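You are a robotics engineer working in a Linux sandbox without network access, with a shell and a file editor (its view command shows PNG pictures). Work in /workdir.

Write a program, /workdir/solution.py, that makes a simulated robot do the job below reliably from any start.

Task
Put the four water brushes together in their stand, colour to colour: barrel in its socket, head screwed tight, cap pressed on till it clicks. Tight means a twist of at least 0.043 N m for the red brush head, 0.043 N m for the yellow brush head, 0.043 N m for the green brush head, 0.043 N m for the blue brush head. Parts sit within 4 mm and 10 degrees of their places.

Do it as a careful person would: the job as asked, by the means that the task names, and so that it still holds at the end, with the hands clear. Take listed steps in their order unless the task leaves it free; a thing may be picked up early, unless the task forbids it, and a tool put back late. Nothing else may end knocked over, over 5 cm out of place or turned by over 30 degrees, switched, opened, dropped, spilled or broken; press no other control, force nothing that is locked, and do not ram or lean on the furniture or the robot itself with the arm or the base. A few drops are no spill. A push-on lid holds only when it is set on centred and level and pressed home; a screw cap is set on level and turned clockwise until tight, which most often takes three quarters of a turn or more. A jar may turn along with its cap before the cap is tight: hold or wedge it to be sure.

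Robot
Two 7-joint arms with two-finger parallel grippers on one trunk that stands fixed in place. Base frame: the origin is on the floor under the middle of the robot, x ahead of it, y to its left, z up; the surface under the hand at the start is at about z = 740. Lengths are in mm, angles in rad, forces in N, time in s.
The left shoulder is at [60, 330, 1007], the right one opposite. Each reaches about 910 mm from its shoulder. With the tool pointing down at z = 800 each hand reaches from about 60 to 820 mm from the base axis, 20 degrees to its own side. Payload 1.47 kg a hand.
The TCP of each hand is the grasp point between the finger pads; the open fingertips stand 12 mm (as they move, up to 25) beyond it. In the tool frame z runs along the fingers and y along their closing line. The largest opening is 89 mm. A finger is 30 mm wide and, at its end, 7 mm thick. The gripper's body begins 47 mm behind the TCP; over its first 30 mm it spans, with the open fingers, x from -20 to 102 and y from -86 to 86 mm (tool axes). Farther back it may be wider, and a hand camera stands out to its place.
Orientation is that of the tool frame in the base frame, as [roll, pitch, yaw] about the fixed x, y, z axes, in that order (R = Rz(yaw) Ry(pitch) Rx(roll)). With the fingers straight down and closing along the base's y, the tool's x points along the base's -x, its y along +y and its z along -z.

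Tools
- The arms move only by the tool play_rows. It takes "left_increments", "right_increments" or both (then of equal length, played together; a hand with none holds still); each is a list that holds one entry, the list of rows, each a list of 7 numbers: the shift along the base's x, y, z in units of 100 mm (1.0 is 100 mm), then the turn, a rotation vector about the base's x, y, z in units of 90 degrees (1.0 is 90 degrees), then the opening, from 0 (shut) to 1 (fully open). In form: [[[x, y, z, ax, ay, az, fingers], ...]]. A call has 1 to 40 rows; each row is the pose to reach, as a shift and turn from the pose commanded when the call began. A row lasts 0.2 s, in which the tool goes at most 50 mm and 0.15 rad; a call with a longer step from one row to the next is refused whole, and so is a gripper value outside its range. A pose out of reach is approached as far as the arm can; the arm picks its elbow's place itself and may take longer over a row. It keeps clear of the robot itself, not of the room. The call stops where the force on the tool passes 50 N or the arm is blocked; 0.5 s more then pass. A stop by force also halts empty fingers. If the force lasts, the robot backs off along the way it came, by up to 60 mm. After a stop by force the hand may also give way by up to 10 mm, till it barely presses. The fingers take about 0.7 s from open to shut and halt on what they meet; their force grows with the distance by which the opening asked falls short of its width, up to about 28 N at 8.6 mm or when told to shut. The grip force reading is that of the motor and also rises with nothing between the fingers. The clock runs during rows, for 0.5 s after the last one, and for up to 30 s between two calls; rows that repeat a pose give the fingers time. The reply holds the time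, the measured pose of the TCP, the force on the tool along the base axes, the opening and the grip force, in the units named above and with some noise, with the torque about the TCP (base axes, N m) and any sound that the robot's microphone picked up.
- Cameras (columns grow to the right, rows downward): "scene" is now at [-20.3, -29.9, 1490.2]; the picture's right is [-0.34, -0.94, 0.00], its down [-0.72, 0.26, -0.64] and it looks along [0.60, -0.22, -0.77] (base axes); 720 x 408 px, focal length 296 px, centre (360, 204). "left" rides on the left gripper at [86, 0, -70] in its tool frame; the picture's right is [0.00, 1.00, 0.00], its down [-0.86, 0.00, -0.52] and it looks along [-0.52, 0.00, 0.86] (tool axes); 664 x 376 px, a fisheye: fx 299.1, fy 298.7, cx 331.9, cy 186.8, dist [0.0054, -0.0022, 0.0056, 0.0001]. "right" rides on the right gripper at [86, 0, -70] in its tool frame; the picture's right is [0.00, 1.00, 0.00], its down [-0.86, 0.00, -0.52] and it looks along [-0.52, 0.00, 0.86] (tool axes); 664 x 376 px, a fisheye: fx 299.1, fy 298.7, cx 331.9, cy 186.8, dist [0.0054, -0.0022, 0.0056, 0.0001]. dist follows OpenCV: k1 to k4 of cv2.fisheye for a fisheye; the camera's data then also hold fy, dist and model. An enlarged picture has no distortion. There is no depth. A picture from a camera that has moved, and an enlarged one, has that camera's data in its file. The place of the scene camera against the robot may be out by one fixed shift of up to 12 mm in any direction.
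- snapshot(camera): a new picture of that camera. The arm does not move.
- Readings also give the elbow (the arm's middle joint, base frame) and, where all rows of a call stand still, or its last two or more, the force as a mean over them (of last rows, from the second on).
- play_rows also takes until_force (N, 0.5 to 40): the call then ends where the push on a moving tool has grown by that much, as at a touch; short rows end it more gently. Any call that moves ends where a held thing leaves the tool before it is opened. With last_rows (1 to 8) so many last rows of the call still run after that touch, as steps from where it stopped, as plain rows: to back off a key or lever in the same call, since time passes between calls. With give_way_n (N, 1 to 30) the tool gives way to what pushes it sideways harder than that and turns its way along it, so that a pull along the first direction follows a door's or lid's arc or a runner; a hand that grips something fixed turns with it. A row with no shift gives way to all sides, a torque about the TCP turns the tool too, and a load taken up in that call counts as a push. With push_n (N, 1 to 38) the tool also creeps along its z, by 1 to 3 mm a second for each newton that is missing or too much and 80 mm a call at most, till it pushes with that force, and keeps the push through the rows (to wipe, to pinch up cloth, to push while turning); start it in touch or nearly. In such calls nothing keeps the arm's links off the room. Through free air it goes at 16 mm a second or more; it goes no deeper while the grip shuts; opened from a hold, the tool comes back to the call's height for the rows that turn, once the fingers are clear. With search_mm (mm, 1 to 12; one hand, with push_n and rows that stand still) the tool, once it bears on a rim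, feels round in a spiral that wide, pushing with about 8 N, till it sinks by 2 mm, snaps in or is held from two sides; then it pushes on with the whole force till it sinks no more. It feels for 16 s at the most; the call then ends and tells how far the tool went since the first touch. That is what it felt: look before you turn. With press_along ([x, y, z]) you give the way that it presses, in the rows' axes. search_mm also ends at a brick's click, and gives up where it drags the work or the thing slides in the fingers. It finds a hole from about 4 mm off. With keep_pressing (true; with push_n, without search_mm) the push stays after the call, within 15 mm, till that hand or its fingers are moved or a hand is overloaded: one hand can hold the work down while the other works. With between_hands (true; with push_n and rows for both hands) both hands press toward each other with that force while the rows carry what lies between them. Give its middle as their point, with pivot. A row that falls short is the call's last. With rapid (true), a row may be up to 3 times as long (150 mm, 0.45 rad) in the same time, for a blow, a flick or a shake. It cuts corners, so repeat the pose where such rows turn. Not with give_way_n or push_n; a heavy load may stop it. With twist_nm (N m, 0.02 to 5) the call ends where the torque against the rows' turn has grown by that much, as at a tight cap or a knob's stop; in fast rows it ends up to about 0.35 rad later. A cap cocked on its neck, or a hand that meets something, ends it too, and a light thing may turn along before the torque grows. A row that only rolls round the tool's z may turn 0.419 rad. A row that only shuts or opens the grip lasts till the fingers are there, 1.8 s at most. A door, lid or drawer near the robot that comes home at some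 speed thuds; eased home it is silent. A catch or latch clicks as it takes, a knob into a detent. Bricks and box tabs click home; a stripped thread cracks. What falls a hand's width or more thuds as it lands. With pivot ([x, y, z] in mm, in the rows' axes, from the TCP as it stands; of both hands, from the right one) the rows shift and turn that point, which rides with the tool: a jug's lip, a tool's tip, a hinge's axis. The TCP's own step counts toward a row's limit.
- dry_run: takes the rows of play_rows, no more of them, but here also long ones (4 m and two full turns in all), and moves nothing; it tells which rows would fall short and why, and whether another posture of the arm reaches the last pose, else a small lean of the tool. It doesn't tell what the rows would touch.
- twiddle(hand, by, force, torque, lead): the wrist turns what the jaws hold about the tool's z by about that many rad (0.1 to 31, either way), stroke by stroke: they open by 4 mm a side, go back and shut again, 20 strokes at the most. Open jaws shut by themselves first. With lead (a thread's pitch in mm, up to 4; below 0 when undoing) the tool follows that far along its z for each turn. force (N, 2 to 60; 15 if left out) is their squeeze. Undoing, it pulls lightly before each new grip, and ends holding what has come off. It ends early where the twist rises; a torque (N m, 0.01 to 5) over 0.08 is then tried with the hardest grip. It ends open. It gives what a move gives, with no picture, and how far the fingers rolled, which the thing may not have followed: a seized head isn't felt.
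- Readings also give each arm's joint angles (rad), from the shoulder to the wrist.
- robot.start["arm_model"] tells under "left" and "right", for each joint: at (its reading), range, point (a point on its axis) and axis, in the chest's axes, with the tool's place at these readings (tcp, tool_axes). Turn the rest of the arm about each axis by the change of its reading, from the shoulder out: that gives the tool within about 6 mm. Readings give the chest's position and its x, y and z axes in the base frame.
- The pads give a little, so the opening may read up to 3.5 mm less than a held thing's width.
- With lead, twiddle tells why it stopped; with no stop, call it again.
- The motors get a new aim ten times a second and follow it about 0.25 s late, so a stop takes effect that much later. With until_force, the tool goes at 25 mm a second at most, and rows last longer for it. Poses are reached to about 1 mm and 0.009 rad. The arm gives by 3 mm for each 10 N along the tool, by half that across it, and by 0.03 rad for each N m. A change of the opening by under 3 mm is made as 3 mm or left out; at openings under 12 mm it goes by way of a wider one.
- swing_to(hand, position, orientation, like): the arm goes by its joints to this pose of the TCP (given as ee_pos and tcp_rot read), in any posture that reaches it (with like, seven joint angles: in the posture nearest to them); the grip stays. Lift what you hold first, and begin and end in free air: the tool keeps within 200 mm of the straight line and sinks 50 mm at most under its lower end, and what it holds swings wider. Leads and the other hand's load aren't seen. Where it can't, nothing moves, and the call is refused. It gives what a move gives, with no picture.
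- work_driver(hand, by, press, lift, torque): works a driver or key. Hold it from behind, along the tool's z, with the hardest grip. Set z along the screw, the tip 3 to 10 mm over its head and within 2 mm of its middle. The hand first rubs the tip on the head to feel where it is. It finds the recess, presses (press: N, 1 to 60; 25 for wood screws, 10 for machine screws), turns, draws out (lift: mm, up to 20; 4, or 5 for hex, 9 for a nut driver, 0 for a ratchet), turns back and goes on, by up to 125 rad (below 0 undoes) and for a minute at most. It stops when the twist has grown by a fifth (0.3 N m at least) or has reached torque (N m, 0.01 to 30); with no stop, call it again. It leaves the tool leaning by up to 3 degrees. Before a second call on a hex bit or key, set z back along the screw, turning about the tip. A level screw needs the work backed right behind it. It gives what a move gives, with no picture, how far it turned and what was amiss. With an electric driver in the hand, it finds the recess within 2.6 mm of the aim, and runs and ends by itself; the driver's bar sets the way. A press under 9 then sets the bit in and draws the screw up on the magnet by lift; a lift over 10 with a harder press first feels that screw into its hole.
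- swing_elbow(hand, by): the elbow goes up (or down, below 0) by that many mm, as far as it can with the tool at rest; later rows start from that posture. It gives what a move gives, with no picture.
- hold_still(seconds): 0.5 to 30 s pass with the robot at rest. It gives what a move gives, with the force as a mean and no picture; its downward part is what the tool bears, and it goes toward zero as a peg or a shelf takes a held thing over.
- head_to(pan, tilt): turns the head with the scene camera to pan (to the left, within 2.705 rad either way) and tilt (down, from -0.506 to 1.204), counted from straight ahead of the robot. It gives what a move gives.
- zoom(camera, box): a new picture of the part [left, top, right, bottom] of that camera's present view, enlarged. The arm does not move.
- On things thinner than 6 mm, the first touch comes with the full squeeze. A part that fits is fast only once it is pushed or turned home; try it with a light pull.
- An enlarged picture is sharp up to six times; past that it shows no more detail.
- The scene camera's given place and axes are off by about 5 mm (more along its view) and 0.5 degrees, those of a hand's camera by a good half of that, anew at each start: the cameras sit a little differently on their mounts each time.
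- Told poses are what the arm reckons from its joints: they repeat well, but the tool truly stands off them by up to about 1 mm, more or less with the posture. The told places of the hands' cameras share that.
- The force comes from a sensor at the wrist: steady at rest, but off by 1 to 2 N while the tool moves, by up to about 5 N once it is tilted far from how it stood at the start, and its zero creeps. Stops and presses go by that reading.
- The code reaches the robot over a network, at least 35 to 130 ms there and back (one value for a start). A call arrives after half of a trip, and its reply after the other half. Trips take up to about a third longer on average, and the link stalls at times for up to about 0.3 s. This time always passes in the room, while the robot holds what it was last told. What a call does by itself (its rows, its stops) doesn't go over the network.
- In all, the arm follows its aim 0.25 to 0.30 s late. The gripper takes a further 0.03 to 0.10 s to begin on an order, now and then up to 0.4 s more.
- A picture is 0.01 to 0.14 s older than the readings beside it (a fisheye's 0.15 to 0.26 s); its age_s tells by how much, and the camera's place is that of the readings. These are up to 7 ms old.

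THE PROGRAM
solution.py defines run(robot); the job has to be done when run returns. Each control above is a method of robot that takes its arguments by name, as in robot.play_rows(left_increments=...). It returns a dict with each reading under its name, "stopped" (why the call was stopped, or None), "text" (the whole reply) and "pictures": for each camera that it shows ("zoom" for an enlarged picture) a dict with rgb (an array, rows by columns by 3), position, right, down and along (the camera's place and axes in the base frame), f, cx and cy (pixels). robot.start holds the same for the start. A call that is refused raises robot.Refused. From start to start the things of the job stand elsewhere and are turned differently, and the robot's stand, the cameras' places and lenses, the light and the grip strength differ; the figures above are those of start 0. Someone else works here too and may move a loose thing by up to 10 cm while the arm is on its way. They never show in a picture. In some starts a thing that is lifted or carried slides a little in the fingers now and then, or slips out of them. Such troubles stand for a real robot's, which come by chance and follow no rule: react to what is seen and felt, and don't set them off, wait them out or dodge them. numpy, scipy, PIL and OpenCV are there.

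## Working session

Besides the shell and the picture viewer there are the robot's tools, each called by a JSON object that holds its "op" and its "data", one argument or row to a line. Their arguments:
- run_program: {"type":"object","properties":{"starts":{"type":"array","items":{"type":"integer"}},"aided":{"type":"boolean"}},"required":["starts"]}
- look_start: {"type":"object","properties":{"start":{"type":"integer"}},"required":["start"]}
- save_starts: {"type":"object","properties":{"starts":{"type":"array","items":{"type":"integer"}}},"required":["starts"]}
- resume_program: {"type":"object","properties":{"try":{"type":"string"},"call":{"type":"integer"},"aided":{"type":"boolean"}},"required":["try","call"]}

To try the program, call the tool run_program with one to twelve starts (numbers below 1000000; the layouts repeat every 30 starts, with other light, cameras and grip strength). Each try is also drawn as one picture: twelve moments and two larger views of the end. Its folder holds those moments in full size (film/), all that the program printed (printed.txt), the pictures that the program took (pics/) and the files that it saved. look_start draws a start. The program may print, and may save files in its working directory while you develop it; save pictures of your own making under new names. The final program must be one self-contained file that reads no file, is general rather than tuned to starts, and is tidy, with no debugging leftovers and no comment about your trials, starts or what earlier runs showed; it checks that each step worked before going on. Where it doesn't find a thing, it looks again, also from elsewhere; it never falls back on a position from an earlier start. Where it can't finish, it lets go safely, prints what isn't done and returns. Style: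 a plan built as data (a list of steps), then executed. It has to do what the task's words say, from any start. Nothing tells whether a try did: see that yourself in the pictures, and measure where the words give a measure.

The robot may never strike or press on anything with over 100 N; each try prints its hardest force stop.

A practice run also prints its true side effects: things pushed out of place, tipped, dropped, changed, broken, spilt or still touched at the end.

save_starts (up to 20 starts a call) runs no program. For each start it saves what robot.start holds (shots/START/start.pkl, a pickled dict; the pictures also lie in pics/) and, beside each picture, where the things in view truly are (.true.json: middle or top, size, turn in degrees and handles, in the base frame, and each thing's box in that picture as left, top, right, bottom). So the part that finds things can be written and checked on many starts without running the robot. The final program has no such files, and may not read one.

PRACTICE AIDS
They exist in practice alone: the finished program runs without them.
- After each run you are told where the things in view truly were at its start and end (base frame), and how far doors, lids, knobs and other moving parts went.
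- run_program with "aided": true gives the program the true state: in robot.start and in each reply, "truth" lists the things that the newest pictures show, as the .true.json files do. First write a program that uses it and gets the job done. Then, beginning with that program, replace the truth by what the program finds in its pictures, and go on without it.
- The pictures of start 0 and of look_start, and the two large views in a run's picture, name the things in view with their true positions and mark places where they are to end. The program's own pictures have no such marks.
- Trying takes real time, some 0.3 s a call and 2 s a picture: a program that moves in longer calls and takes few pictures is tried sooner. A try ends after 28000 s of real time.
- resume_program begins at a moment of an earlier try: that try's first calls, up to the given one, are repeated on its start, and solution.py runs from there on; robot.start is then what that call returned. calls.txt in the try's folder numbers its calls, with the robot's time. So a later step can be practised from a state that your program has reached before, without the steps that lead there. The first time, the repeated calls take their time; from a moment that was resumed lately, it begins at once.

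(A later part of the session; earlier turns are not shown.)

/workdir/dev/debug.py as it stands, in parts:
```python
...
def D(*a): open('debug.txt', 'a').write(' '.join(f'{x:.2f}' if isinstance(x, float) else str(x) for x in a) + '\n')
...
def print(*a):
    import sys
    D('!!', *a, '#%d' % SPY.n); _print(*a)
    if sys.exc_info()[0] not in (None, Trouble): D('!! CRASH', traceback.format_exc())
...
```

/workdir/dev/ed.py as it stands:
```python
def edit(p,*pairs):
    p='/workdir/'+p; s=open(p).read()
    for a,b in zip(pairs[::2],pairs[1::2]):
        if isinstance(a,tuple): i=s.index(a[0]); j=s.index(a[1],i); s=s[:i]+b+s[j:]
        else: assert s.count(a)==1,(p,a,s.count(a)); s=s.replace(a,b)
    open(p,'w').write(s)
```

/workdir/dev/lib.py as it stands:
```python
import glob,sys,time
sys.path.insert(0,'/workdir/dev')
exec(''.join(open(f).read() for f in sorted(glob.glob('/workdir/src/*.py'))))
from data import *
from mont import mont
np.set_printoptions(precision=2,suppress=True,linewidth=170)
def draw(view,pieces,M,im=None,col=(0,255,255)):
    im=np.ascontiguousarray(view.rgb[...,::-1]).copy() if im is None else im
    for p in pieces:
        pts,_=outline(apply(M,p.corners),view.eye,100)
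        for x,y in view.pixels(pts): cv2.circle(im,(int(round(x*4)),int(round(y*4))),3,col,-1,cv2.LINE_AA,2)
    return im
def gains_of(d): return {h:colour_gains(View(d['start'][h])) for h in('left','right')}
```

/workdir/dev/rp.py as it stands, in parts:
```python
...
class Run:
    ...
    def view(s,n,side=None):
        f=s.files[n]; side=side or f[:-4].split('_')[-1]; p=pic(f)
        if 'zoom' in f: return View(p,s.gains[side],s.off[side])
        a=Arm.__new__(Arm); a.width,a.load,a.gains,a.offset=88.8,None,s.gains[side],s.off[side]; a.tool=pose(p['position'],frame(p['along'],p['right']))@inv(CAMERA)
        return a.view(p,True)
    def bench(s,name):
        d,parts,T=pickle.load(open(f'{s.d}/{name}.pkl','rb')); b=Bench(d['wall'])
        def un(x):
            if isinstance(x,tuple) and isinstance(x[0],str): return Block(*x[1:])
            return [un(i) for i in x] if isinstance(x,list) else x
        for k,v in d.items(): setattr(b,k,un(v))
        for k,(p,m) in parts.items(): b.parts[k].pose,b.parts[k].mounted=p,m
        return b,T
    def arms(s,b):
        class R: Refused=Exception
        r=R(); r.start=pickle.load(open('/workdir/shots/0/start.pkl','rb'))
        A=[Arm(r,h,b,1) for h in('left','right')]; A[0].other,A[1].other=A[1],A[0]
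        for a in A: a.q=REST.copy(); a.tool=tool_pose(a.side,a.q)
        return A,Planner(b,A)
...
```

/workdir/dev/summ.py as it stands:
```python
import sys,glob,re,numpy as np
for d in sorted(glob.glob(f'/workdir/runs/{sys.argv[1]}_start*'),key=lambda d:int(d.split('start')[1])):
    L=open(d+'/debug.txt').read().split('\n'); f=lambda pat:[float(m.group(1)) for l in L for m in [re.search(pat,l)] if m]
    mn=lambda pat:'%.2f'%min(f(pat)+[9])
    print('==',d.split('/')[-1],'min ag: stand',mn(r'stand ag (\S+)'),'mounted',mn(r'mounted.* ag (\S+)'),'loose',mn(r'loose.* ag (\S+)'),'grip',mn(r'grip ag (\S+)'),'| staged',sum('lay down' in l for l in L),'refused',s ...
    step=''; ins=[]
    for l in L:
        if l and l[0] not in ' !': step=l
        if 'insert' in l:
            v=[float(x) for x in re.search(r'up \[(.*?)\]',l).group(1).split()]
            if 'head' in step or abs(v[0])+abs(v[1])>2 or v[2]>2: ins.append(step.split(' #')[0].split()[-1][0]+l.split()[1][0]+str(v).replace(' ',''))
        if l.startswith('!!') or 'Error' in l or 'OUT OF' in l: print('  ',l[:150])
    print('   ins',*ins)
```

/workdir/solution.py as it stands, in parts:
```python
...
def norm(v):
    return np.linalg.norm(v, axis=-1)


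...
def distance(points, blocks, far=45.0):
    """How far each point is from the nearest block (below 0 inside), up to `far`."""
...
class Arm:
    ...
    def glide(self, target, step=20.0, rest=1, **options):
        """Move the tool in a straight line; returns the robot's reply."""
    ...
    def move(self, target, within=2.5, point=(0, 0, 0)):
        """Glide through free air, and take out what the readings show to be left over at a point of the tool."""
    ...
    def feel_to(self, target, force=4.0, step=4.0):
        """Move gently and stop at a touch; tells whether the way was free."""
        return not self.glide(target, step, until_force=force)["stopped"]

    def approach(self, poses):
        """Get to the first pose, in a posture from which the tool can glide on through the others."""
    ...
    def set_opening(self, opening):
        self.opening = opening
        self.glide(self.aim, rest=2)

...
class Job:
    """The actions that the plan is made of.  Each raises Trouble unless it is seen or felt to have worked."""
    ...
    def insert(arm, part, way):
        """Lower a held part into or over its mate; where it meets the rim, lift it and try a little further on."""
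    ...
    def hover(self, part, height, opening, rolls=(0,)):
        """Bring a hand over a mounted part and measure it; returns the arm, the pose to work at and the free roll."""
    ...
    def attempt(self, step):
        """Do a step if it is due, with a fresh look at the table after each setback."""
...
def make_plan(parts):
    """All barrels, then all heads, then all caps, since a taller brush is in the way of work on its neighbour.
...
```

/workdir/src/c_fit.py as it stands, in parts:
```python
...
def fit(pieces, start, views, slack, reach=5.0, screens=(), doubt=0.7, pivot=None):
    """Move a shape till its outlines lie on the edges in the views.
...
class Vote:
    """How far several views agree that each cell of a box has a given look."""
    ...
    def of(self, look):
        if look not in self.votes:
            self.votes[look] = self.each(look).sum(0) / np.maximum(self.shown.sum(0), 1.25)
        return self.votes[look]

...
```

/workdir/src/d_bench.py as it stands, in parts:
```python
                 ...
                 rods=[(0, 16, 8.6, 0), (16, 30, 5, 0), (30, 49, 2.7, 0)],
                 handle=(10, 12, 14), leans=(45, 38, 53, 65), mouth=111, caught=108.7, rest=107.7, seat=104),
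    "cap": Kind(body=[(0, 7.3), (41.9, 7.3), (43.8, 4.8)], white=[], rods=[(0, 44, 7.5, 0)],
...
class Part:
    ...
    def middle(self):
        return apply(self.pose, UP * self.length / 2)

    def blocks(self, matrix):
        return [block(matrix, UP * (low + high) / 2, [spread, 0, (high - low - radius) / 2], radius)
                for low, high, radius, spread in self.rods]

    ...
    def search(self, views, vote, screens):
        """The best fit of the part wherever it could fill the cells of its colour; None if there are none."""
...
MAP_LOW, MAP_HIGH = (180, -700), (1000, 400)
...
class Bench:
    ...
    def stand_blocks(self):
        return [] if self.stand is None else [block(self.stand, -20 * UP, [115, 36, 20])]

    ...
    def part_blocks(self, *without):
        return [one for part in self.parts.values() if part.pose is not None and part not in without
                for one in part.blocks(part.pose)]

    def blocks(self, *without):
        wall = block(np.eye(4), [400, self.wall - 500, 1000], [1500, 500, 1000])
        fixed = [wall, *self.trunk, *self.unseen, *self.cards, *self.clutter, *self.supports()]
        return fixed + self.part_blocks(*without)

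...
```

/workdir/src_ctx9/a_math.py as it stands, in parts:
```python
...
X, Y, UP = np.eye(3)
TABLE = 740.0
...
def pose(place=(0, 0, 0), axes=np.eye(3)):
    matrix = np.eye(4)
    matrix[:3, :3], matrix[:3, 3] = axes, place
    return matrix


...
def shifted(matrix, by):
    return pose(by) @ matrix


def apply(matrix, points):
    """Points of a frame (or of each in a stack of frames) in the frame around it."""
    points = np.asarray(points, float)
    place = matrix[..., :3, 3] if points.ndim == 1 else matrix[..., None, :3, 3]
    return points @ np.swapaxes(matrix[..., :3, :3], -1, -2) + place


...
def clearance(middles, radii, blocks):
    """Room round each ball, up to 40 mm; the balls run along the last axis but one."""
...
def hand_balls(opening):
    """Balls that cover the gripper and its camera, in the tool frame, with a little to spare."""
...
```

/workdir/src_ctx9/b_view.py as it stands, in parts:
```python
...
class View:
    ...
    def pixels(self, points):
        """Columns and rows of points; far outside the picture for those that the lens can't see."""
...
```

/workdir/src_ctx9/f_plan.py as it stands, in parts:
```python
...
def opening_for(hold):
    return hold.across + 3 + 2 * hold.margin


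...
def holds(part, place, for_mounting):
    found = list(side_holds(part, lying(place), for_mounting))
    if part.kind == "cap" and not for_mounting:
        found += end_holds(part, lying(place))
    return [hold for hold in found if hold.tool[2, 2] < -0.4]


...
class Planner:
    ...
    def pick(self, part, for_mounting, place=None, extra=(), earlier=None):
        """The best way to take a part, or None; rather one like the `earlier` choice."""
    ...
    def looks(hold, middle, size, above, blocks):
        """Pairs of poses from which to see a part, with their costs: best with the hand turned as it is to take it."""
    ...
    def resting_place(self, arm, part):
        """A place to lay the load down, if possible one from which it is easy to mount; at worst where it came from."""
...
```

```bash
cd /workdir && cut -c1-200 runs/047_start76/debug.txt; python3 dev/summ.py 046 | cut -c1-200 | head -60
```

```text
make room round the stand #0 t 0.00
 survey #1
  missing [] [(array([-0.7, -0.7, -1. ]), True), (array([-0.7,  0.5, -2.4]), True)]
set on the green cap #23 t 1755.20
  pick green cap right (35, 0, 0, 0, 0) m4.5 cost 2.0 M cpu 5.73
  loose green cap ag 0.98 rev 0.89 white 0.00 0.00 moved [-1.7 -2.5 -0.5] err [-1.3 -0.8 -0.5] tilt 90/90
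  pick green cap right (35, 0, 0, 0, 0) m4.5 cost 2.1 M cpu 2.46
  took True w 14.30 F [0.  1.3 0.2] off [ 0.3 -0.1  0.3]
  stand ag 0.91 seen 0.80 moved [-2.9 -2.4 -0.2] err [-2.  -0.9]
  grip ag 0.45 base moved [-0.   0.   1.9] turn [ 0.  0. -0.] err [ 1.8  1.2 -0.7] tilt 0/1
  mounted green head ag 0.91 seen 0.61 moved [ 0.1 -0.2 -1.7] z 842.29 err [-2.1 -0.7 -1.2] tilt 0/0 
  grip ag 0.45 base moved [-0.   0.   0.1] turn [0. 0. 0.] err [ 1.1  0.6 -1.2] tilt 0/1
  mounted green head ag 0.90 seen 0.61 moved [ 0.2 -0.  -0.1] z 842.19 err [-1.9 -0.8 -1.3] tilt 0/0 
  insert right angle 15 cost 0.27 back/side/up [-0.4 -0.2  1.1] F [-0.4  0.4  2.3] w 14.30
  mounted green cap ag 1.00 seen 0.87 moved [-0.1 -0.2  0.7] z 859.42 err [-2.  -1.1 -0.6] tilt 0/0 
press the green cap home #55 t 1825.20
  stand ag 0.83 seen 0.74 moved [0.8 0.2 0.5] err [-1.2 -0.7]
  mounted green cap ag 0.54 seen 0.72 moved [0.8 0.1 0. ] z 859.45 err [-0.7 -0.3 -0.6] tilt 0/0 
   #61 play_rows stopped in row 18 (right hand): the force on the tool change snap 
draw the hands back #63 t 1837.20
!! All four brushes are assembled. #65
end calls 65 pics 20 wall 86.58 cpu 26.78
== 046_start65 min ag: stand 0.62 mounted 0.46 loose 0.86 grip 0.28 | staged 5 refused 0 tw [18.78, 18.78, 18.9, 18.89] ['end calls 664 pics 132 wall 1026.18 cpu 104.10']
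   !! All four brushes are assembled. #664
   ins bl[-2.0,-0.7,3.3] hl[-0.2,-0.4,0.4] hr[-1.0,-0.0,0.2] hr[-3.2,-0.0,0.0] hr[-0.5,-0.6,2.3]
== 046_start66 min ag: stand 0.69 mounted 0.52 loose 0.82 grip 0.31 | staged 1 refused 0 tw [18.9, 18.9, 18.8, 18.8] ['end calls 570 pics 124 wall 867.06 cpu 65.66']
   !! All four brushes are assembled. #570
   ins hr[-0.8,-0.3,2.1] hl[-0.5,-0.2,1.6] hr[0.1,0.1,2.9] hr[-2.0,0.1,2.5]
== 046_start67 min ag: stand 0.65 mounted 0.49 loose 0.79 grip 0.29 | staged 4 refused 2 tw [18.8, 18.8, 18.9, 18.9] ['end calls 735 pics 130 wall 1060.03 cpu 88.88']
   !! All four brushes are assembled. #735
   ins hr[-1.1,0.3,1.0] hr[-0.8,1.3,2.3] hr[-2.7,1.6,0.7] hr[-2.4,0.6,2.4]
== 046_start68 min ag: stand 0.64 mounted 0.55 loose 0.83 grip 0.24 | staged 9 refused 0 tw [18.8, 18.8, 18.8, 18.9] ['end calls 736 pics 140 wall 1054.06 cpu 85.91']
   !! All four brushes are assembled. #736
   ins hl[-1.8,-0.1,2.4] hr[-0.6,-0.3,2.6] hr[-0.7,0.3,2.6] hr[0.1,0.9,2.3]
== 046_start69 min ag: stand 0.50 mounted 0.48 loose 0.78 grip 0.30 | staged 3 refused 3 tw [18.78, 18.8, 18.78, 18.78] ['end calls 632 pics 128 wall 997.57 cpu 84.06']
   !! All four brushes are assembled. #632
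   ins hl[0.3,-0.5,0.2] hr[-1.4,-0.7,2.4] hr[-1.1,0.0,2.6] hl[-1.7,-0.3,3.3]
== 046_start70 min ag: stand 0.62 mounted 0.51 loose 0.85 grip 0.32 | staged 5 refused 3 tw [18.9, 18.52, 18.54, 18.85] ['end calls 695 pics 134 wall 1092.59 cpu 96.13']
   !! All four brushes are assembled. #695
   ins hr[-3.0,-0.3,1.6] hr[-1.0,-0.3,1.0] hr[-1.6,0.1,2.5] hr[-3.2,0.3,0.7]
== 046_start71 min ag: stand 0.66 mounted 0.51 loose 0.77 grip 0.26 | staged 6 refused 2 tw [18.8, 18.8, 18.7, 18.8] ['end calls 810 pics 152 wall 1190.35 cpu 133.23']
   !! set on the blue head: the fingers missed the blue head #514
   !! All four brushes are assembled. #810
   ins hl[-1.8,0.5,1.4] hl[-0.9,1.8,2.2] hr[-1.4,-0.1,3.0] hl[-1.0,-0.1,1.8]
== 046_start72 min ag: stand 0.59 mounted 0.49 loose 0.75 grip 0.28 | staged 9 refused 1 tw [18.78, 18.78, 18.78, 18.78] ['end calls 812 pics 154 wall 1134.90 cpu 105.27']
   !! set on the green cap: the fingers missed the green cap #659
   !! All four brushes are assembled. #812
   ins hr[-2.8,-0.4,2.8] hl[0.6,0.0,2.9] hr[-1.1,0.3,2.3] hr[-0.8,-0.4,1.9]
== 046_start73 min ag: stand 0.62 mounted 0.53 loose 0.79 grip 0.31 | staged 9 refused 1 tw [18.84, 18.84, 18.82, 18.82] ['end calls 761 pics 144 wall 1162.73 cpu 125.68']
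   !! All four brushes are assembled. #761
   ins hl[-1.3,-0.4,1.5] hl[-1.1,-0.1,2.0] hl[0.4,-0.1,1.7] hl[-0.9,0.6,2.7]
== 046_start74 min ag: stand 0.72 mounted 0.51 loose 0.74 grip 0.36 | staged 9 refused 0 tw [18.85, 18.85, 18.84, 18.85] ['end calls 757 pics 142 wall 1082.19 cpu 95.38']
   !! All four brushes are assembled. #757
   ins hr[-1.8,-0.3,0.7] hr[-1.3,0.3,1.3] hl[-1.3,0.2,0.9] hl[-0.7,-0.1,2.4]
== 046_start75 min ag: stand 0.57 mounted 0.49 loose 0.69 grip 0.25 | staged 6 refused 0 tw [18.8, 18.84, 18.96, 18.84] ['end calls 731 pics 140 wall 1093.05 cpu 103.80']
   !! All four brushes are assembled. #731
   ins br[-3.1,-0.2,0.5] br[-2.1,0.4,0.3] hr[-0.4,0.4,1.1] hr[-1.5,0.3,1.1] hl[-0.2,0.4,2.2] hr[0.0,-0.1,2.0]
== 046_start76 min ag: stand 0.61 mounted 0.50 loose 0.02 grip 0.40 | staged 6 refused 4 tw [18.9, 18.8, 18.8, 18.8] ['end calls 1017 pics 242 wall 1611.70 cpu 341.58']
   !! set on the green cap: the green cap slipped out of the fingers #638
   !! set on the green cap: the green cap is not where it was #668
   !! set on the green cap: the green cap is not where it was #696
   !! set on the green cap: the green cap is not where it was #764
   !! set on the green cap: the green cap is not where it was #794
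   !! set on the green cap: the green cap is not where it was #822
   !! set on the green cap: the green cap is not where it was #850
   !! set on the green cap: the fingertips did not come down on the green cap #883
   !! set on the green cap: the green cap is not where it was #911
   !! set on the green cap: the green cap is not where it was #938
   !! set on the green cap: the green cap is not where it was #966
   !! set on the green cap: the green cap is not where it was #994
   !! Not done: set on the green cap; press the green cap home #1017
   ins br[-0.6,0.4,2.2] hr[-2.9,-0.5,1.1] hr[-3.1,0.1,0.9] hr[-2.8,-0.4,0.6] hr[-3.0,0.3,-0.0]
```

```bash
cd /workdir && cat > dev/t_up3.py <<'E'
from rp import *
R=Run('046',76)
b,T=R.bench('b0871')
A,P=R.arms(b)
for kind in('cap','head'):
  part=b.parts['green',kind]; keep=part.pose,part.mounted
  for xy in (531,20),(420,-30),(380,-250),(680,-420):
    part.pose=pose([*xy,TABLE]); part.mounted=False
    o=[]
    for m in True,False:
        t=time.time(); p=P.pick(part,m)
        o+=[p and (p.arm.side,p.hold.way,p.hold.margin,round(p.cost,1),round(p.hold.risk,1),round(p.hold.tool[2,3]-TABLE),p.hold.tool[2,:3].round(2))]
    print(kind,xy,*o,sep=' | ')
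    if p:
        a=p.arm; a.first_grip=p.hold.grip; a.width=part.width; a.source=None
        pl=P.resting_place(a,part); print('    rest',None if pl is None else pl[:3,3])
  part.pose,part.mounted=keep
E
cd dev && python3 t_up3.py
```

```text
cap | (531, 20) | None | ('right', (45, 0, -60, -25, 0), 4.5, np.float64(5.6), 2.8, 43, array([-0.64, -0.42, -0.64]))
    rest [441.9   20.   747.43]
cap | (420, -30) | ('right', (55, 0, -180, 0, 0), 4.5, np.float64(2.0), 0.0, 39, array([-0.57,  0.  , -0.82])) | ('right', (45, 0, -180, 0, 0), 4.5, np.float64(1.0), 0.0, 44, array([-0.71,  0.  , -0.71]))
    rest [441.9   20.   747.43]
cap | (380, -250) | ('right', (45, 0, 120, 0, 2), 4.5, np.float64(2.2), 0.0, 43, array([-0.71,  0.  , -0.71])) | ('left', (45, 0, -180, 0, 0), 4.5, np.float64(1.0), 0.0, 44, array([-0.71,  0.  , -0.71]))
    rest [441.9   20.   747.43]
cap | (680, -420) | ('right', (55, 0, -150, 0, 0), 4.5, np.float64(2.0), 0.0, 39, array([-0.57,  0.  , -0.82])) | ('right', (45, 0, -120, 0, 0), 4.5, np.float64(1.0), 0.0, 44, array([-0.71,  0.  , -0.71]))
    rest [441.9   20.   747.43]
head | (531, 20) | None | None
head | (420, -30) | None | None
head | (380, -250) | None | None
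head | (680, -420) | None | None
```

```bash
cd /workdir && grep -n "def hand_balls" -B3 -A28 src/a_math.py; cat > dev/t_up4.py <<'E'
from rp import *
R=Run('046',76)
b,T=R.bench('b0871')
A,P=R.arms(b)
part=b.parts['green','head']; b.parts['green','cap'].pose=None
part.pose=pose([400,-60,TABLE]); part.mounted=False
around=b.blocks(part); middle=part.middle()
seen=set()
for h in sorted(holds(part,part.pose,True),key=lambda h:h.cost):
    if h.way[2]!=-180 or h.margin!=4.5: continue
    hb=hand_balls(opening_for(h)); 
    c=clearance(apply(h.tool,hb[:,:3]),hb[:,3],around+part.blocks(part.pose))
    print(h.way,round(h.risk,1),round(h.tool[2,3]-TABLE,1),c.min().round(1),hb[c.argmin()],len(list(P.looks(h,middle,part.height,shifted(h.tool,70*UP),around))))
E
cd dev && python3 t_up4.py
```

```text
187-    return np.sqrt(55 ** 2 - (opening / 2 - 8.9) ** 2) - 30
188-
189-
190:def hand_balls(opening):
191-    """Balls that cover the gripper and its camera, in the tool frame, with a little to spare."""
192-    tip, face = fingertip(opening), opening / 2
193-    side = [(x, face + 3.5, tip - 3.5, 4.2) for x in np.linspace(-12.5, 12.5, 6)]
194-    side += [(x, face + 3.5, tip - back, 4.2) for x in (-12.5, 12.5) for back in (9, 15, 22, 30, 38)]
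195-    side += [(x, face + 8.5, tip - back, 6.5) for x in (-3.5, 3.5) for back in (15, 24, 33)]
196-    knuckle = np.linspace([face + 11.5, tip - 46], [face * 0.75 + 49, tip - 77], 5)
197-    side += [(x, y, z, 10.5) for x in (-6, 6) for y, z in knuckle]
198-    side += [(x, y, -62, 18) for x in (-8, 16) for y in (14, 41)] + [(4, 30, -88, 31), (0, 14, -130, 44)]
199-    middle = [(-44, 0, -96, 23), (-44, 0, -114, 23), (94, 0, -86, 30), (93, 0, -72, 17), (58, 0, -105, 20)]
200-    return np.concatenate([side, np.array(side) * [1, -1, 1, 1], middle])
201-
202-
203-def links(side, q):
204-    """Axes and origins of links 2 to 6, and the tool's pose, for a stack of postures."""
205-    upper = about(2, q[:, 0]) @ about(1, q[:, 1])
206-    rolled = upper @ about(2, q[:, 2])
207-    fore = rolled @ about(1, q[:, 3])
208-    twisted = fore @ about(2, q[:, 4])
209-    hand = twisted @ about(1, q[:, 5])
210-    shoulder = np.tile(SHOULDER[side], (len(q), 1))
211-    elbow = shoulder + rolled @ UPPER_ARM
212-    wrist = elbow + fore @ FOREARM
213-    tool = np.tile(np.eye(4), (len(q), 1, 1))
214-    tool[:, :3, :3], tool[:, :3, 3] = hand @ about(2, q[:, 6] + np.pi), wrist + hand @ WRIST
215-    return (upper, rolled, fore, twisted, hand), (shoulder, elbow, elbow, wrist, wrist), tool
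216-
217-
218-def tool_pose(side, q):
(45, 0, -180, 0, 0) 0.0 17.1 -18.6 [ 94.   0. -86.  30.] 1
(45, 0, -180, 0, 1) 0.0 19.1 -16.6 [ 94.   0. -86.  30.] 1
(38, 0, -180, 0, 0) 0.0 14.2 -37.0 [ 94.   0. -86.  30.] 1
(45, 0, -180, 0, 2) 0.0 21.1 -14.6 [ 94.   0. -86.  30.] 1
(38, 0, -180, 0, 1) 0.0 16.2 -35.0 [ 94.   0. -86.  30.] 1
(53, 0, -180, 0, 0) 0.0 20.3 -8.4 [12.5 18.1 21.2  4.2] 1
(45, 0, -180, 0, 0) 0.7 17.1 -18.6 [ 94.   0. -86.  30.] 1
(38, 0, -180, 0, 2) 0.0 18.2 -33.0 [ 94.   0. -86.  30.] 1
(53, 0, -180, 0, 1) 0.0 22.3 -6.4 [12.5 18.1 21.2  4.2] 1
(65, 0, -180, 0, 0) 0.0 24.7 -4.0 [12.5 18.1 21.2  4.2] 1
(45, 0, -180, 0, 1) 0.7 19.1 -16.6 [ 94.   0. -86.  30.] 1
(38, 0, -180, 0, 0) 0.7 14.2 -37.0 [ 94.   0. -86.  30.] 1
(53, 0, -180, 0, 2) 0.0 24.3 -4.4 [12.5 18.1 21.2  4.2] 1
(65, 0, -180, 0, 1) 0.0 26.7 -2.0 [12.5 18.1 21.2  4.2] 1
(38, 0, -180, 0, 1) 0.7 16.2 -35.0 [ 94.   0. -86.  30.] 1
(53, 0, -180, 0, 0) 0.7 20.3 -8.4 [12.5 18.1 21.2  4.2] 1
(38, 0, -180, 0, 2) 0.7 18.2 -33.0 [ 94.   0. -86.  30.] 1
(53, 0, -180, 0, 1) 0.7 22.3 -6.4 [12.5 18.1 21.2  4.2] 1
(65, 0, -180, 0, 0) 0.7 24.7 -4.0 [12.5 18.1 21.2  4.2] 1
(65, 0, -180, 0, 1) 0.7 26.7 -2.0 [12.5 18.1 21.2  4.2] 1
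```

```bash
cd /workdir && python3 - <<'E'
import sys; sys.path.insert(0,'dev')
from ed import edit
edit('src/d_bench.py','leans=(45, 38, 53, 65)','leans=(45, 38, 53, 65, 80)')
E
cd dev && python3 t_up3.py | grep head; cd .. && cat > dev/exp_stand.py <<'E'


def lift_off(job, part, over):
    arm, tool, _ = job.hover(part, part.rest + over, 30)
    arm.move(shifted(tool, 60 * UP), 0.6); arm.feel_to(tool); arm.set_opening(0)
    arm.glide(shifted(arm.aim, 70 * UP), 8)
    arm.load, arm.grip = part, inv(tool) @ part.pose
    part.pose, part.mounted = None, False
    b = job.bench; blocks = b.blocks()
    spots = b.bare[distance(b.bare + 8 * UP, [o for o in blocks if o is not b.table], 99) > 60]
    spot = spots[np.argmin(norm(spots - [400, -150, TABLE]))]
    arm.load = None; arm.glide(shifted(arm.aim, 40 * UP), 8)
    low = pose(spot + over * UP, tool[:3, :3])
    arm.load = part
    arm.approach([shifted(low, 200 * UP), low]); arm.move(shifted(low, 12 * UP)); arm.feel_to(shifted(low, -3 * UP), 2.5, 1.0)
    arm.load = None; arm.set_opening(34); arm.move(shifted(low, 120 * UP))
    job.mapped = False
    D('  STOOD', part, spot)
def _run(robot):
    job = Job(robot); P = job.bench.parts
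    steps = {s.name: s for s in make_plan(P)}
    def do(n): job.attempt(steps[n])
    do('make room round the stand')
    for c in 'red', 'green': do(f'stand the {c} barrel')
    for c in 'red', 'green':
        do(f'set on the {c} head')
        try: lift_off(job, P[c, 'head'], 30)
        except Trouble as t: print(t); job.mapped = False
        do(f'set on the {c} head'); do(f'screw the {c} head tight')
    do('set on the red cap')
    try:
        if not P['red', 'cap'].clicked: lift_off(job, P['red', 'cap'], 52)
    except Trouble as t: print(t); job.mapped = False
    do('set on the red cap'); do('press the red cap home'); do('draw the hands back')
E
cat src/*.py dev/debug.py dev/exp_stand.py > solution.py
```

```text
head | (531, 20) | None | None
head | (420, -30) | ('right', (80, 0, 90, 0, 0), 4.5, np.float64(3.6), 0.0, 29, array([-0.17,  0.  , -0.98])) | None
head | (380, -250) | ('right', (80, 0, 60, 0, 0), 4.5, np.float64(3.6), 0.0, 29, array([-0.17,  0.  , -0.98])) | None
head | (680, -420) | None | None
```

{"op": "run_program", "data": {
  "starts": [66,69,74],
  "aided": true
}}

```text
start 66: the program ran to its end; ended at 984 s after 475 calls; force stops 2, the hardest at 83 N; side effects: green barrel is still touched; green head is still touched; picture: runs/048_start66/film.png
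truly, at the start (base frame, mm): brush stand middle [489.0, -58.0, 760.0], turned -144.0 degrees; red brush barrel middle [556.0, -441.0, 764.0], turned -87.0 degrees; yellow brush barrel middle [550.0, -337.0, 764.0], turned -87.0 degrees; green brush barrel middle [558.0, -493.0, 764.0], turned -87.0 degrees; blue brush barrel middle [553.0, -389.0, 764.0], turned -87.0 degrees; red brush head middle [797.0, -58.0, 748.0], turned 170.0 degrees; red brush cap middle [636.0, -128.0, 748.0], turned -179.0 degrees; yellow brush head middle [646.0, -70.0, 746.0], turned 133.0 degrees; yellow brush cap middle [513.0, -197.0, 747.0], turned -54.0 degrees; green brush head middle [630.0, -243.0, 748.0], turned 62.0 degrees; green brush cap middle [793.0, -235.0, 748.0], turned -75.0 degrees; blue brush head middle [664.0, -9.0, 748.0], turned -123.0 degrees; blue brush cap middle [552.0, -209.0, 748.0], turned -177.0 degrees; barrel board middle [553.0, -415.0, 748.0], turned -87.0 degrees; stamp frame middle [605.0, 223.0, 774.0], turned -90.0 degrees; peg board middle [735.0, -248.0, 749.0], turned -90.0 degrees
truly, at the end (base frame, mm): brush stand middle [489.0, -58.0, 760.0], turned -144.0 degrees; red brush barrel middle [409.0, 131.0, 747.0], turned -84.0 degrees; yellow brush barrel middle [554.0, -337.0, 764.0], turned -88.0 degrees; green brush barrel middle [666.0, -221.0, 785.0], turned 87.0 degrees; blue brush barrel middle [556.0, -389.0, 764.0], turned -88.0 degrees; red brush head middle [432.0, 96.0, 764.0], turned -125.0 degrees; red brush cap middle [636.0, -128.0, 748.0], turned -179.0 degrees; yellow brush head middle [646.0, -70.0, 746.0], turned 133.0 degrees; yellow brush cap middle [513.0, -197.0, 747.0], turned -54.0 degrees; green brush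 head middle [609.0, -221.0, 831.0], turned -35.0 degrees; green brush cap middle [793.0, -235.0, 748.0], turned -75.0 degrees; blue brush head middle [664.0, -9.0, 748.0], turned -123.0 degrees; blue brush cap middle [552.0, -209.0, 748.0], turned -177.0 degrees; peg board middle [735.0, -247.0, 749.0], turned -90.0 degrees; barrel board middle [556.0, -415.0, 748.0], turned -88.0 degrees; water brush leaflet middle [919.0, -217.0, 873.0], turned -90.0 degrees
the right hand did not get where it was sent
set on the red head: the red head was not found
set on the red head: the red head was not found
set on the red head: the red head was not found
the right hand did not get where it was sent
while laying down: the table is not bare there
set on the green head: the table is not bare there
while laying down: the table is not bare there
set on the green head: the stand is not to be seen
while laying down: the table is not bare there
set on the green head: the table is not bare there
while laying down: the table is not bare there
the table is not bare there
while laying down: the table is not bare there
draw the hands back: the table is not bare there
while laying down: the table is not bare there
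draw the hands back: the table is not bare there
while laying down: the table is not bare there
draw the hands back: the table is not bare there

start 69: the program ran to its end; ended at 1017 s after 509 calls; force stops 1, the hardest at 58 N; side effects: none; picture: runs/048_start69/film.png
truly, at the start (base frame, mm): brush stand middle [546.0, 44.0, 760.0], turned -102.0 degrees; red brush barrel middle [500.0, -331.0, 764.0], turned -79.0 degrees; yellow brush barrel middle [480.0, -229.0, 764.0], turned -79.0 degrees; green brush barrel middle [510.0, -382.0, 764.0], turned -79.0 degrees; blue brush barrel middle [490.0, -280.0, 764.0], turned -79.0 degrees; red brush head middle [652.0, 78.0, 748.0], turned 122.0 degrees; red brush cap middle [755.0, -402.0, 748.0], turned -84.0 degrees; yellow brush head middle [759.0, -184.0, 755.0], turned -171.0 degrees; yellow brush cap middle [695.0, -241.0, 753.0], turned 124.0 degrees; green brush head middle [697.0, -193.0, 752.0], turned -155.0 degrees; green brush cap middle [545.0, -126.0, 747.0], turned -91.0 degrees; blue brush head middle [646.0, 1.0, 748.0], turned 30.0 degrees; blue brush cap middle [507.0, -122.0, 747.0], turned -21.0 degrees; barrel board middle [494.0, -306.0, 748.0], turned -79.0 degrees; stamp frame middle [605.0, 323.0, 774.0], turned -90.0 degrees
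truly, at the end (base frame, mm): brush stand middle [546.0, 44.0, 760.0], turned -102.0 degrees; red brush barrel middle [622.0, 96.0, 748.0], turned 145.0 degrees; yellow brush barrel middle [487.0, -248.0, 764.0], turned -78.0 degrees; green brush barrel middle [462.0, -171.0, 747.0], turned -98.0 degrees; blue brush barrel middle [497.0, -298.0, 764.0], turned -78.0 degrees; red brush head middle [664.0, 155.0, 749.0], turned 143.0 degrees; red brush cap middle [755.0, -402.0, 748.0], turned -84.0 degrees; yellow brush head middle [759.0, -184.0, 755.0], turned -171.0 degrees; yellow brush cap middle [695.0, -241.0, 753.0], turned 124.0 degrees; green brush head middle [361.0, 39.0, 746.0], turned -112.0 degrees; green brush cap middle [545.0, -126.0, 747.0], turned -91.0 degrees; blue brush head middle [646.0, 1.0, 748.0], turned 30.0 degrees; blue brush cap middle [508.0, -122.0, 748.0], turned -19.0 degrees; barrel board middle [502.0, -326.0, 748.0], turned -78.0 degrees
no free way for the left arm
set on the red head: the stand is not where it was
set on the red head: the red head slipped out of the fingers
set on the red head: the red head slipped out of the fingers
the right hand did not get where it was sent
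set on the green head: the green barrel is not to be seen in its place
no hand reaches the red cap from above

start 74: the program ran to its end; ended at 1167 s after 588 calls; force stops 1, the hardest at 50 N; side effects: none; picture: runs/048_start74/film.png
truly, at the start (base frame, mm): brush stand middle [424.0, -39.0, 760.0], turned -38.0 degrees; red brush barrel middle [459.0, -320.0, 764.0], turned -103.0 degrees; yellow brush barrel middle [483.0, -219.0, 764.0], turned -103.0 degrees; green brush barrel middle [447.0, -371.0, 764.0], turned -103.0 degrees; blue brush barrel middle [471.0, -269.0, 764.0], turned -103.0 degrees; red brush head middle [598.0, -194.0, 746.0], turned -24.0 degrees; red brush cap middle [758.0, -240.0, 747.0], turned -25.0 degrees; yellow brush head middle [680.0, -419.0, 748.0], turned -167.0 degrees; yellow brush cap middle [748.0, -372.0, 747.0], turned -113.0 degrees; green brush head middle [696.0, -79.0, 755.0], turned 140.0 degrees; green brush cap middle [525.0, -429.0, 748.0], turned 47.0 degrees; blue brush head middle [746.0, -27.0, 746.0], turned -60.0 degrees; blue brush cap middle [747.0, -132.0, 748.0], turned -174.0 degrees; barrel board middle [464.0, -294.0, 748.0], turned -103.0 degrees; peg board middle [672.0, -173.0, 749.0], turned -92.0 degrees; stamp frame middle [555.0, 273.0, 774.0], turned -90.0 degrees
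truly, at the end (base frame, mm): brush stand middle [424.0, -39.0, 760.0], turned -38.0 degrees; red brush barrel middle [621.0, 120.0, 750.0], turned 42.0 degrees; yellow brush barrel middle [483.0, -219.0, 764.0], turned -103.0 degrees; green brush barrel middle [514.0, 151.0, 755.0], turned 112.0 degrees; blue brush barrel middle [471.0, -269.0, 764.0], turned -103.0 degrees; red brush head middle [568.0, 71.0, 750.0], turned -48.0 degrees; red brush cap middle [758.0, -240.0, 747.0], turned -25.0 degrees; yellow brush head middle [680.0, -419.0, 748.0], turned -167.0 degrees; yellow brush cap middle [748.0, -372.0, 747.0], turned -113.0 degrees; green brush head middle [442.0, 156.0, 747.0], turned -94.0 degrees; green brush cap middle [525.0, -429.0, 748.0], turned 47.0 degrees; blue brush head middle [751.0, -29.0, 746.0], turned -68.0 degrees; blue brush cap middle [747.0, -132.0, 748.0], turned -174.0 degrees; barrel board middle [464.0, -294.0, 748.0], turned -103.0 degrees; stamp frame middle [555.0, 273.0, 774.0], turned -90.0 degrees
the right hand did not get where it was sent
while laying down: the table is not bare there
set on the red head: the table is not bare there
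while laying down: the table is not bare there
set on the red head: the table is not bare there
while laying down: the table is not bare there
set on the red head: the table is not bare there
while laying down: the table is not bare there
set on the green head: the table is not bare there
no free way for the left arm
while laying down: the table is not bare there
set on the green head: the stand is not where it was
set on the green head: the stand is not where it was
set on the green head: the stand is not where it was
the stand is not where it was
set on the red cap: the stand is not to be seen
set on the red cap: the stand is not to be seen
```

```bash
cd /workdir && sed -n 1,60p runs/048_start66/debug.txt | cut -c1-170 | grep -n -A14 "set on the red head" | head -40
```

```text
28:set on the red head #85 t 144.70
29-  pick red head right (45, 1, 0, 0, 0) m2 cost 4.0  cpu 0.63
30-  loose red head ag 0.86 rev 0.52 white 0.60 -0.40 moved [ 0.   0.8 -0.3] err [-0.4  0.8  0.3] tilt 93/93
31-  pick red head right (45, 1, 0, 0, 0) m2 cost 3.9  cpu 0.38
32-  took True w 16.50 F [ 0.3 -0.5  0.3] off [ 0.3 -1.  -0.1]
33-  lay down red head #98
34-  pick red head right (45, 0, 0, 0, 0) m4.5 cost 0.6 M cpu 0.59
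35-  loose red head ag 0.93 rev 0.48 white 0.60 -0.40 moved [-3.2  0.7  1.2] err [-0.4  0.7  0.4] tilt 103/103
36-  pick red head right (38, 0, 0, 0, 0) m4.5 cost 2.1 M cpu 0.91
37-  took True w 16.80 F [-0.2 -0.2 -0.3] off [0.3 0.3 0.1]
38-  stand ag 0.89 seen 1.00 moved [-0.5 -0.3 -0.1] err [-0.8  1.2]
39-  grip ag 0.48 base moved [-0.  -0.  -0.7] turn [-0.  0.  0.] err [0.8 0.3 1.2] tilt 0/1
40-  mounted red barrel ag 0.92 seen 0.61 moved [0.8 0.7 0.1] z 747.41 err [ 0.3  1.2 -0.1] tilt 0/0 
41-  grip ag 0.32 base moved [0.  0.  0.2] turn [ 0. -0.  0.] err [ 0.1 -0.2  0.7] tilt 0/1
42-  mounted red barrel ag 0.90 seen 0.55 moved [-0.1 -0.1 -0. ] z 747.38 err [ 0.1  1.2 -0.1] tilt 0/0 
--
52:set on the red head #159 t 256.10
53-  lay down red head #160
54- survey #167
55-  missing ['red head'] [(array([1. , 0.6, 2.8]), True), (array([-2.2, -0.6, -4.3]), True)]
56-  took False w 88.80 F [-0.2 -0.5 -0.3] off [ -13.8 -539.9  215.8]
57:!! set on the red head: the red head was not found #189
58- survey #189
59-  missing ['red head'] [(array([1. , 0.6, 2.8]), True), (array([-2.2, -0.6, -4.3]), True)]
60-  took False w 88.80 F [ 0.1 -0.3 -0.3] off [   3.3 -565.5  216. ]
```

View /workdir/runs/048_start66/film.png

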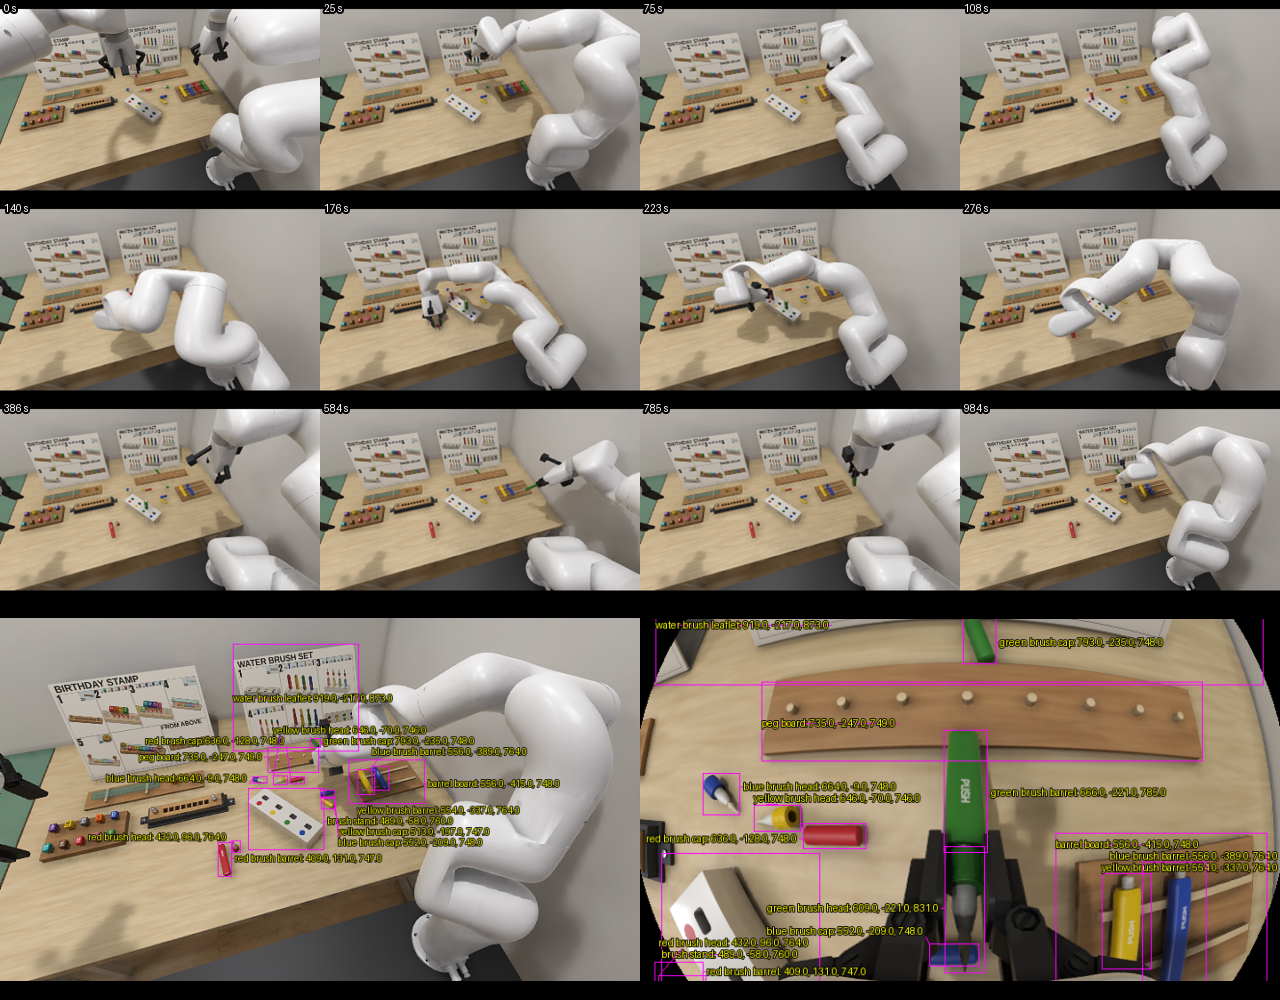

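```bash
cd /workdir && ls runs/048_start66/*.pkl | tr '\n' ' '; cat > dev/t_up5.py <<'E'
from rp import *
R=Run('048',66)
b,T=R.bench(sorted(os.path.basename(f)[:-4] for f in glob.glob(R.d+'/b0*.pkl'))[-1])
surv=[int(l.split('#')[1]) for l in R.log if l.startswith(' survey')][1:4]
part=b.parts['red','head']
true=np.array([432,96,764.])
ims=[]
for n0 in surv:
    ns=[n for n in sorted(R.files) if n>n0][:8]
    ns=[n for n in ns if 'zoom' not in R.files[n] and n<n0+24]
    views=[R.view(n) for n in ns]
    part.pose=None
    screens=b.stand_blocks()+b.part_blocks()
    vote=Vote(views,[*MAP_LOW,TABLE+4],[*MAP_HIGH,TABLE+56],4.0,screens)
    f=part.search(views,vote,b.screens())
    g=part.fit(pose([*true[:2],TABLE]),views,b.screens())
    near=norm(vote.cells-[432,96,748])<8
    print(n0,len(views),'found',f and (f.pose[:3,3].round(),f.pose[:3,2],round(f.agreement,2),round(f.seen,2)),'true',g.pose[:3,3].round(1),round(g.pose[2,2],2),round(g.agreement,2),round(g.seen,2),'vote',vote.of('red')[near].max().round(2))
    for v in views:
        x,y=v.pixels(true[None])[0].astype(int)
        if 30<x<630 and 30<y<345: ims.append(cv2.resize(draw(v,[],g.pose)[y-30:y+30,x-30:x+30],(240,240),interpolation=cv2.INTER_CUBIC))
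cv2.imwrite('/workdir/pics/m1.png',np.hstack(ims[:7]))
print(b.parts['red','barrel'].mounted)
E
cd dev && python3 t_up5.py
```

```text
runs/048_start66/data.pkl Traceback (most recent call last):
  File "/workdir/dev/t_up5.py", line 3, in <module>
    b,T=R.bench(sorted(os.path.basename(f)[:-4] for f in glob.glob(R.d+'/b0*.pkl'))[-1])
                ~~~~~~~~~~~~~~~~~~~~~~~~~~~~~~~~~~~~~~~~~~~~~~~~~~~~~~~~~~~~~~~~~~~^^^^
IndexError: list index out of range
```

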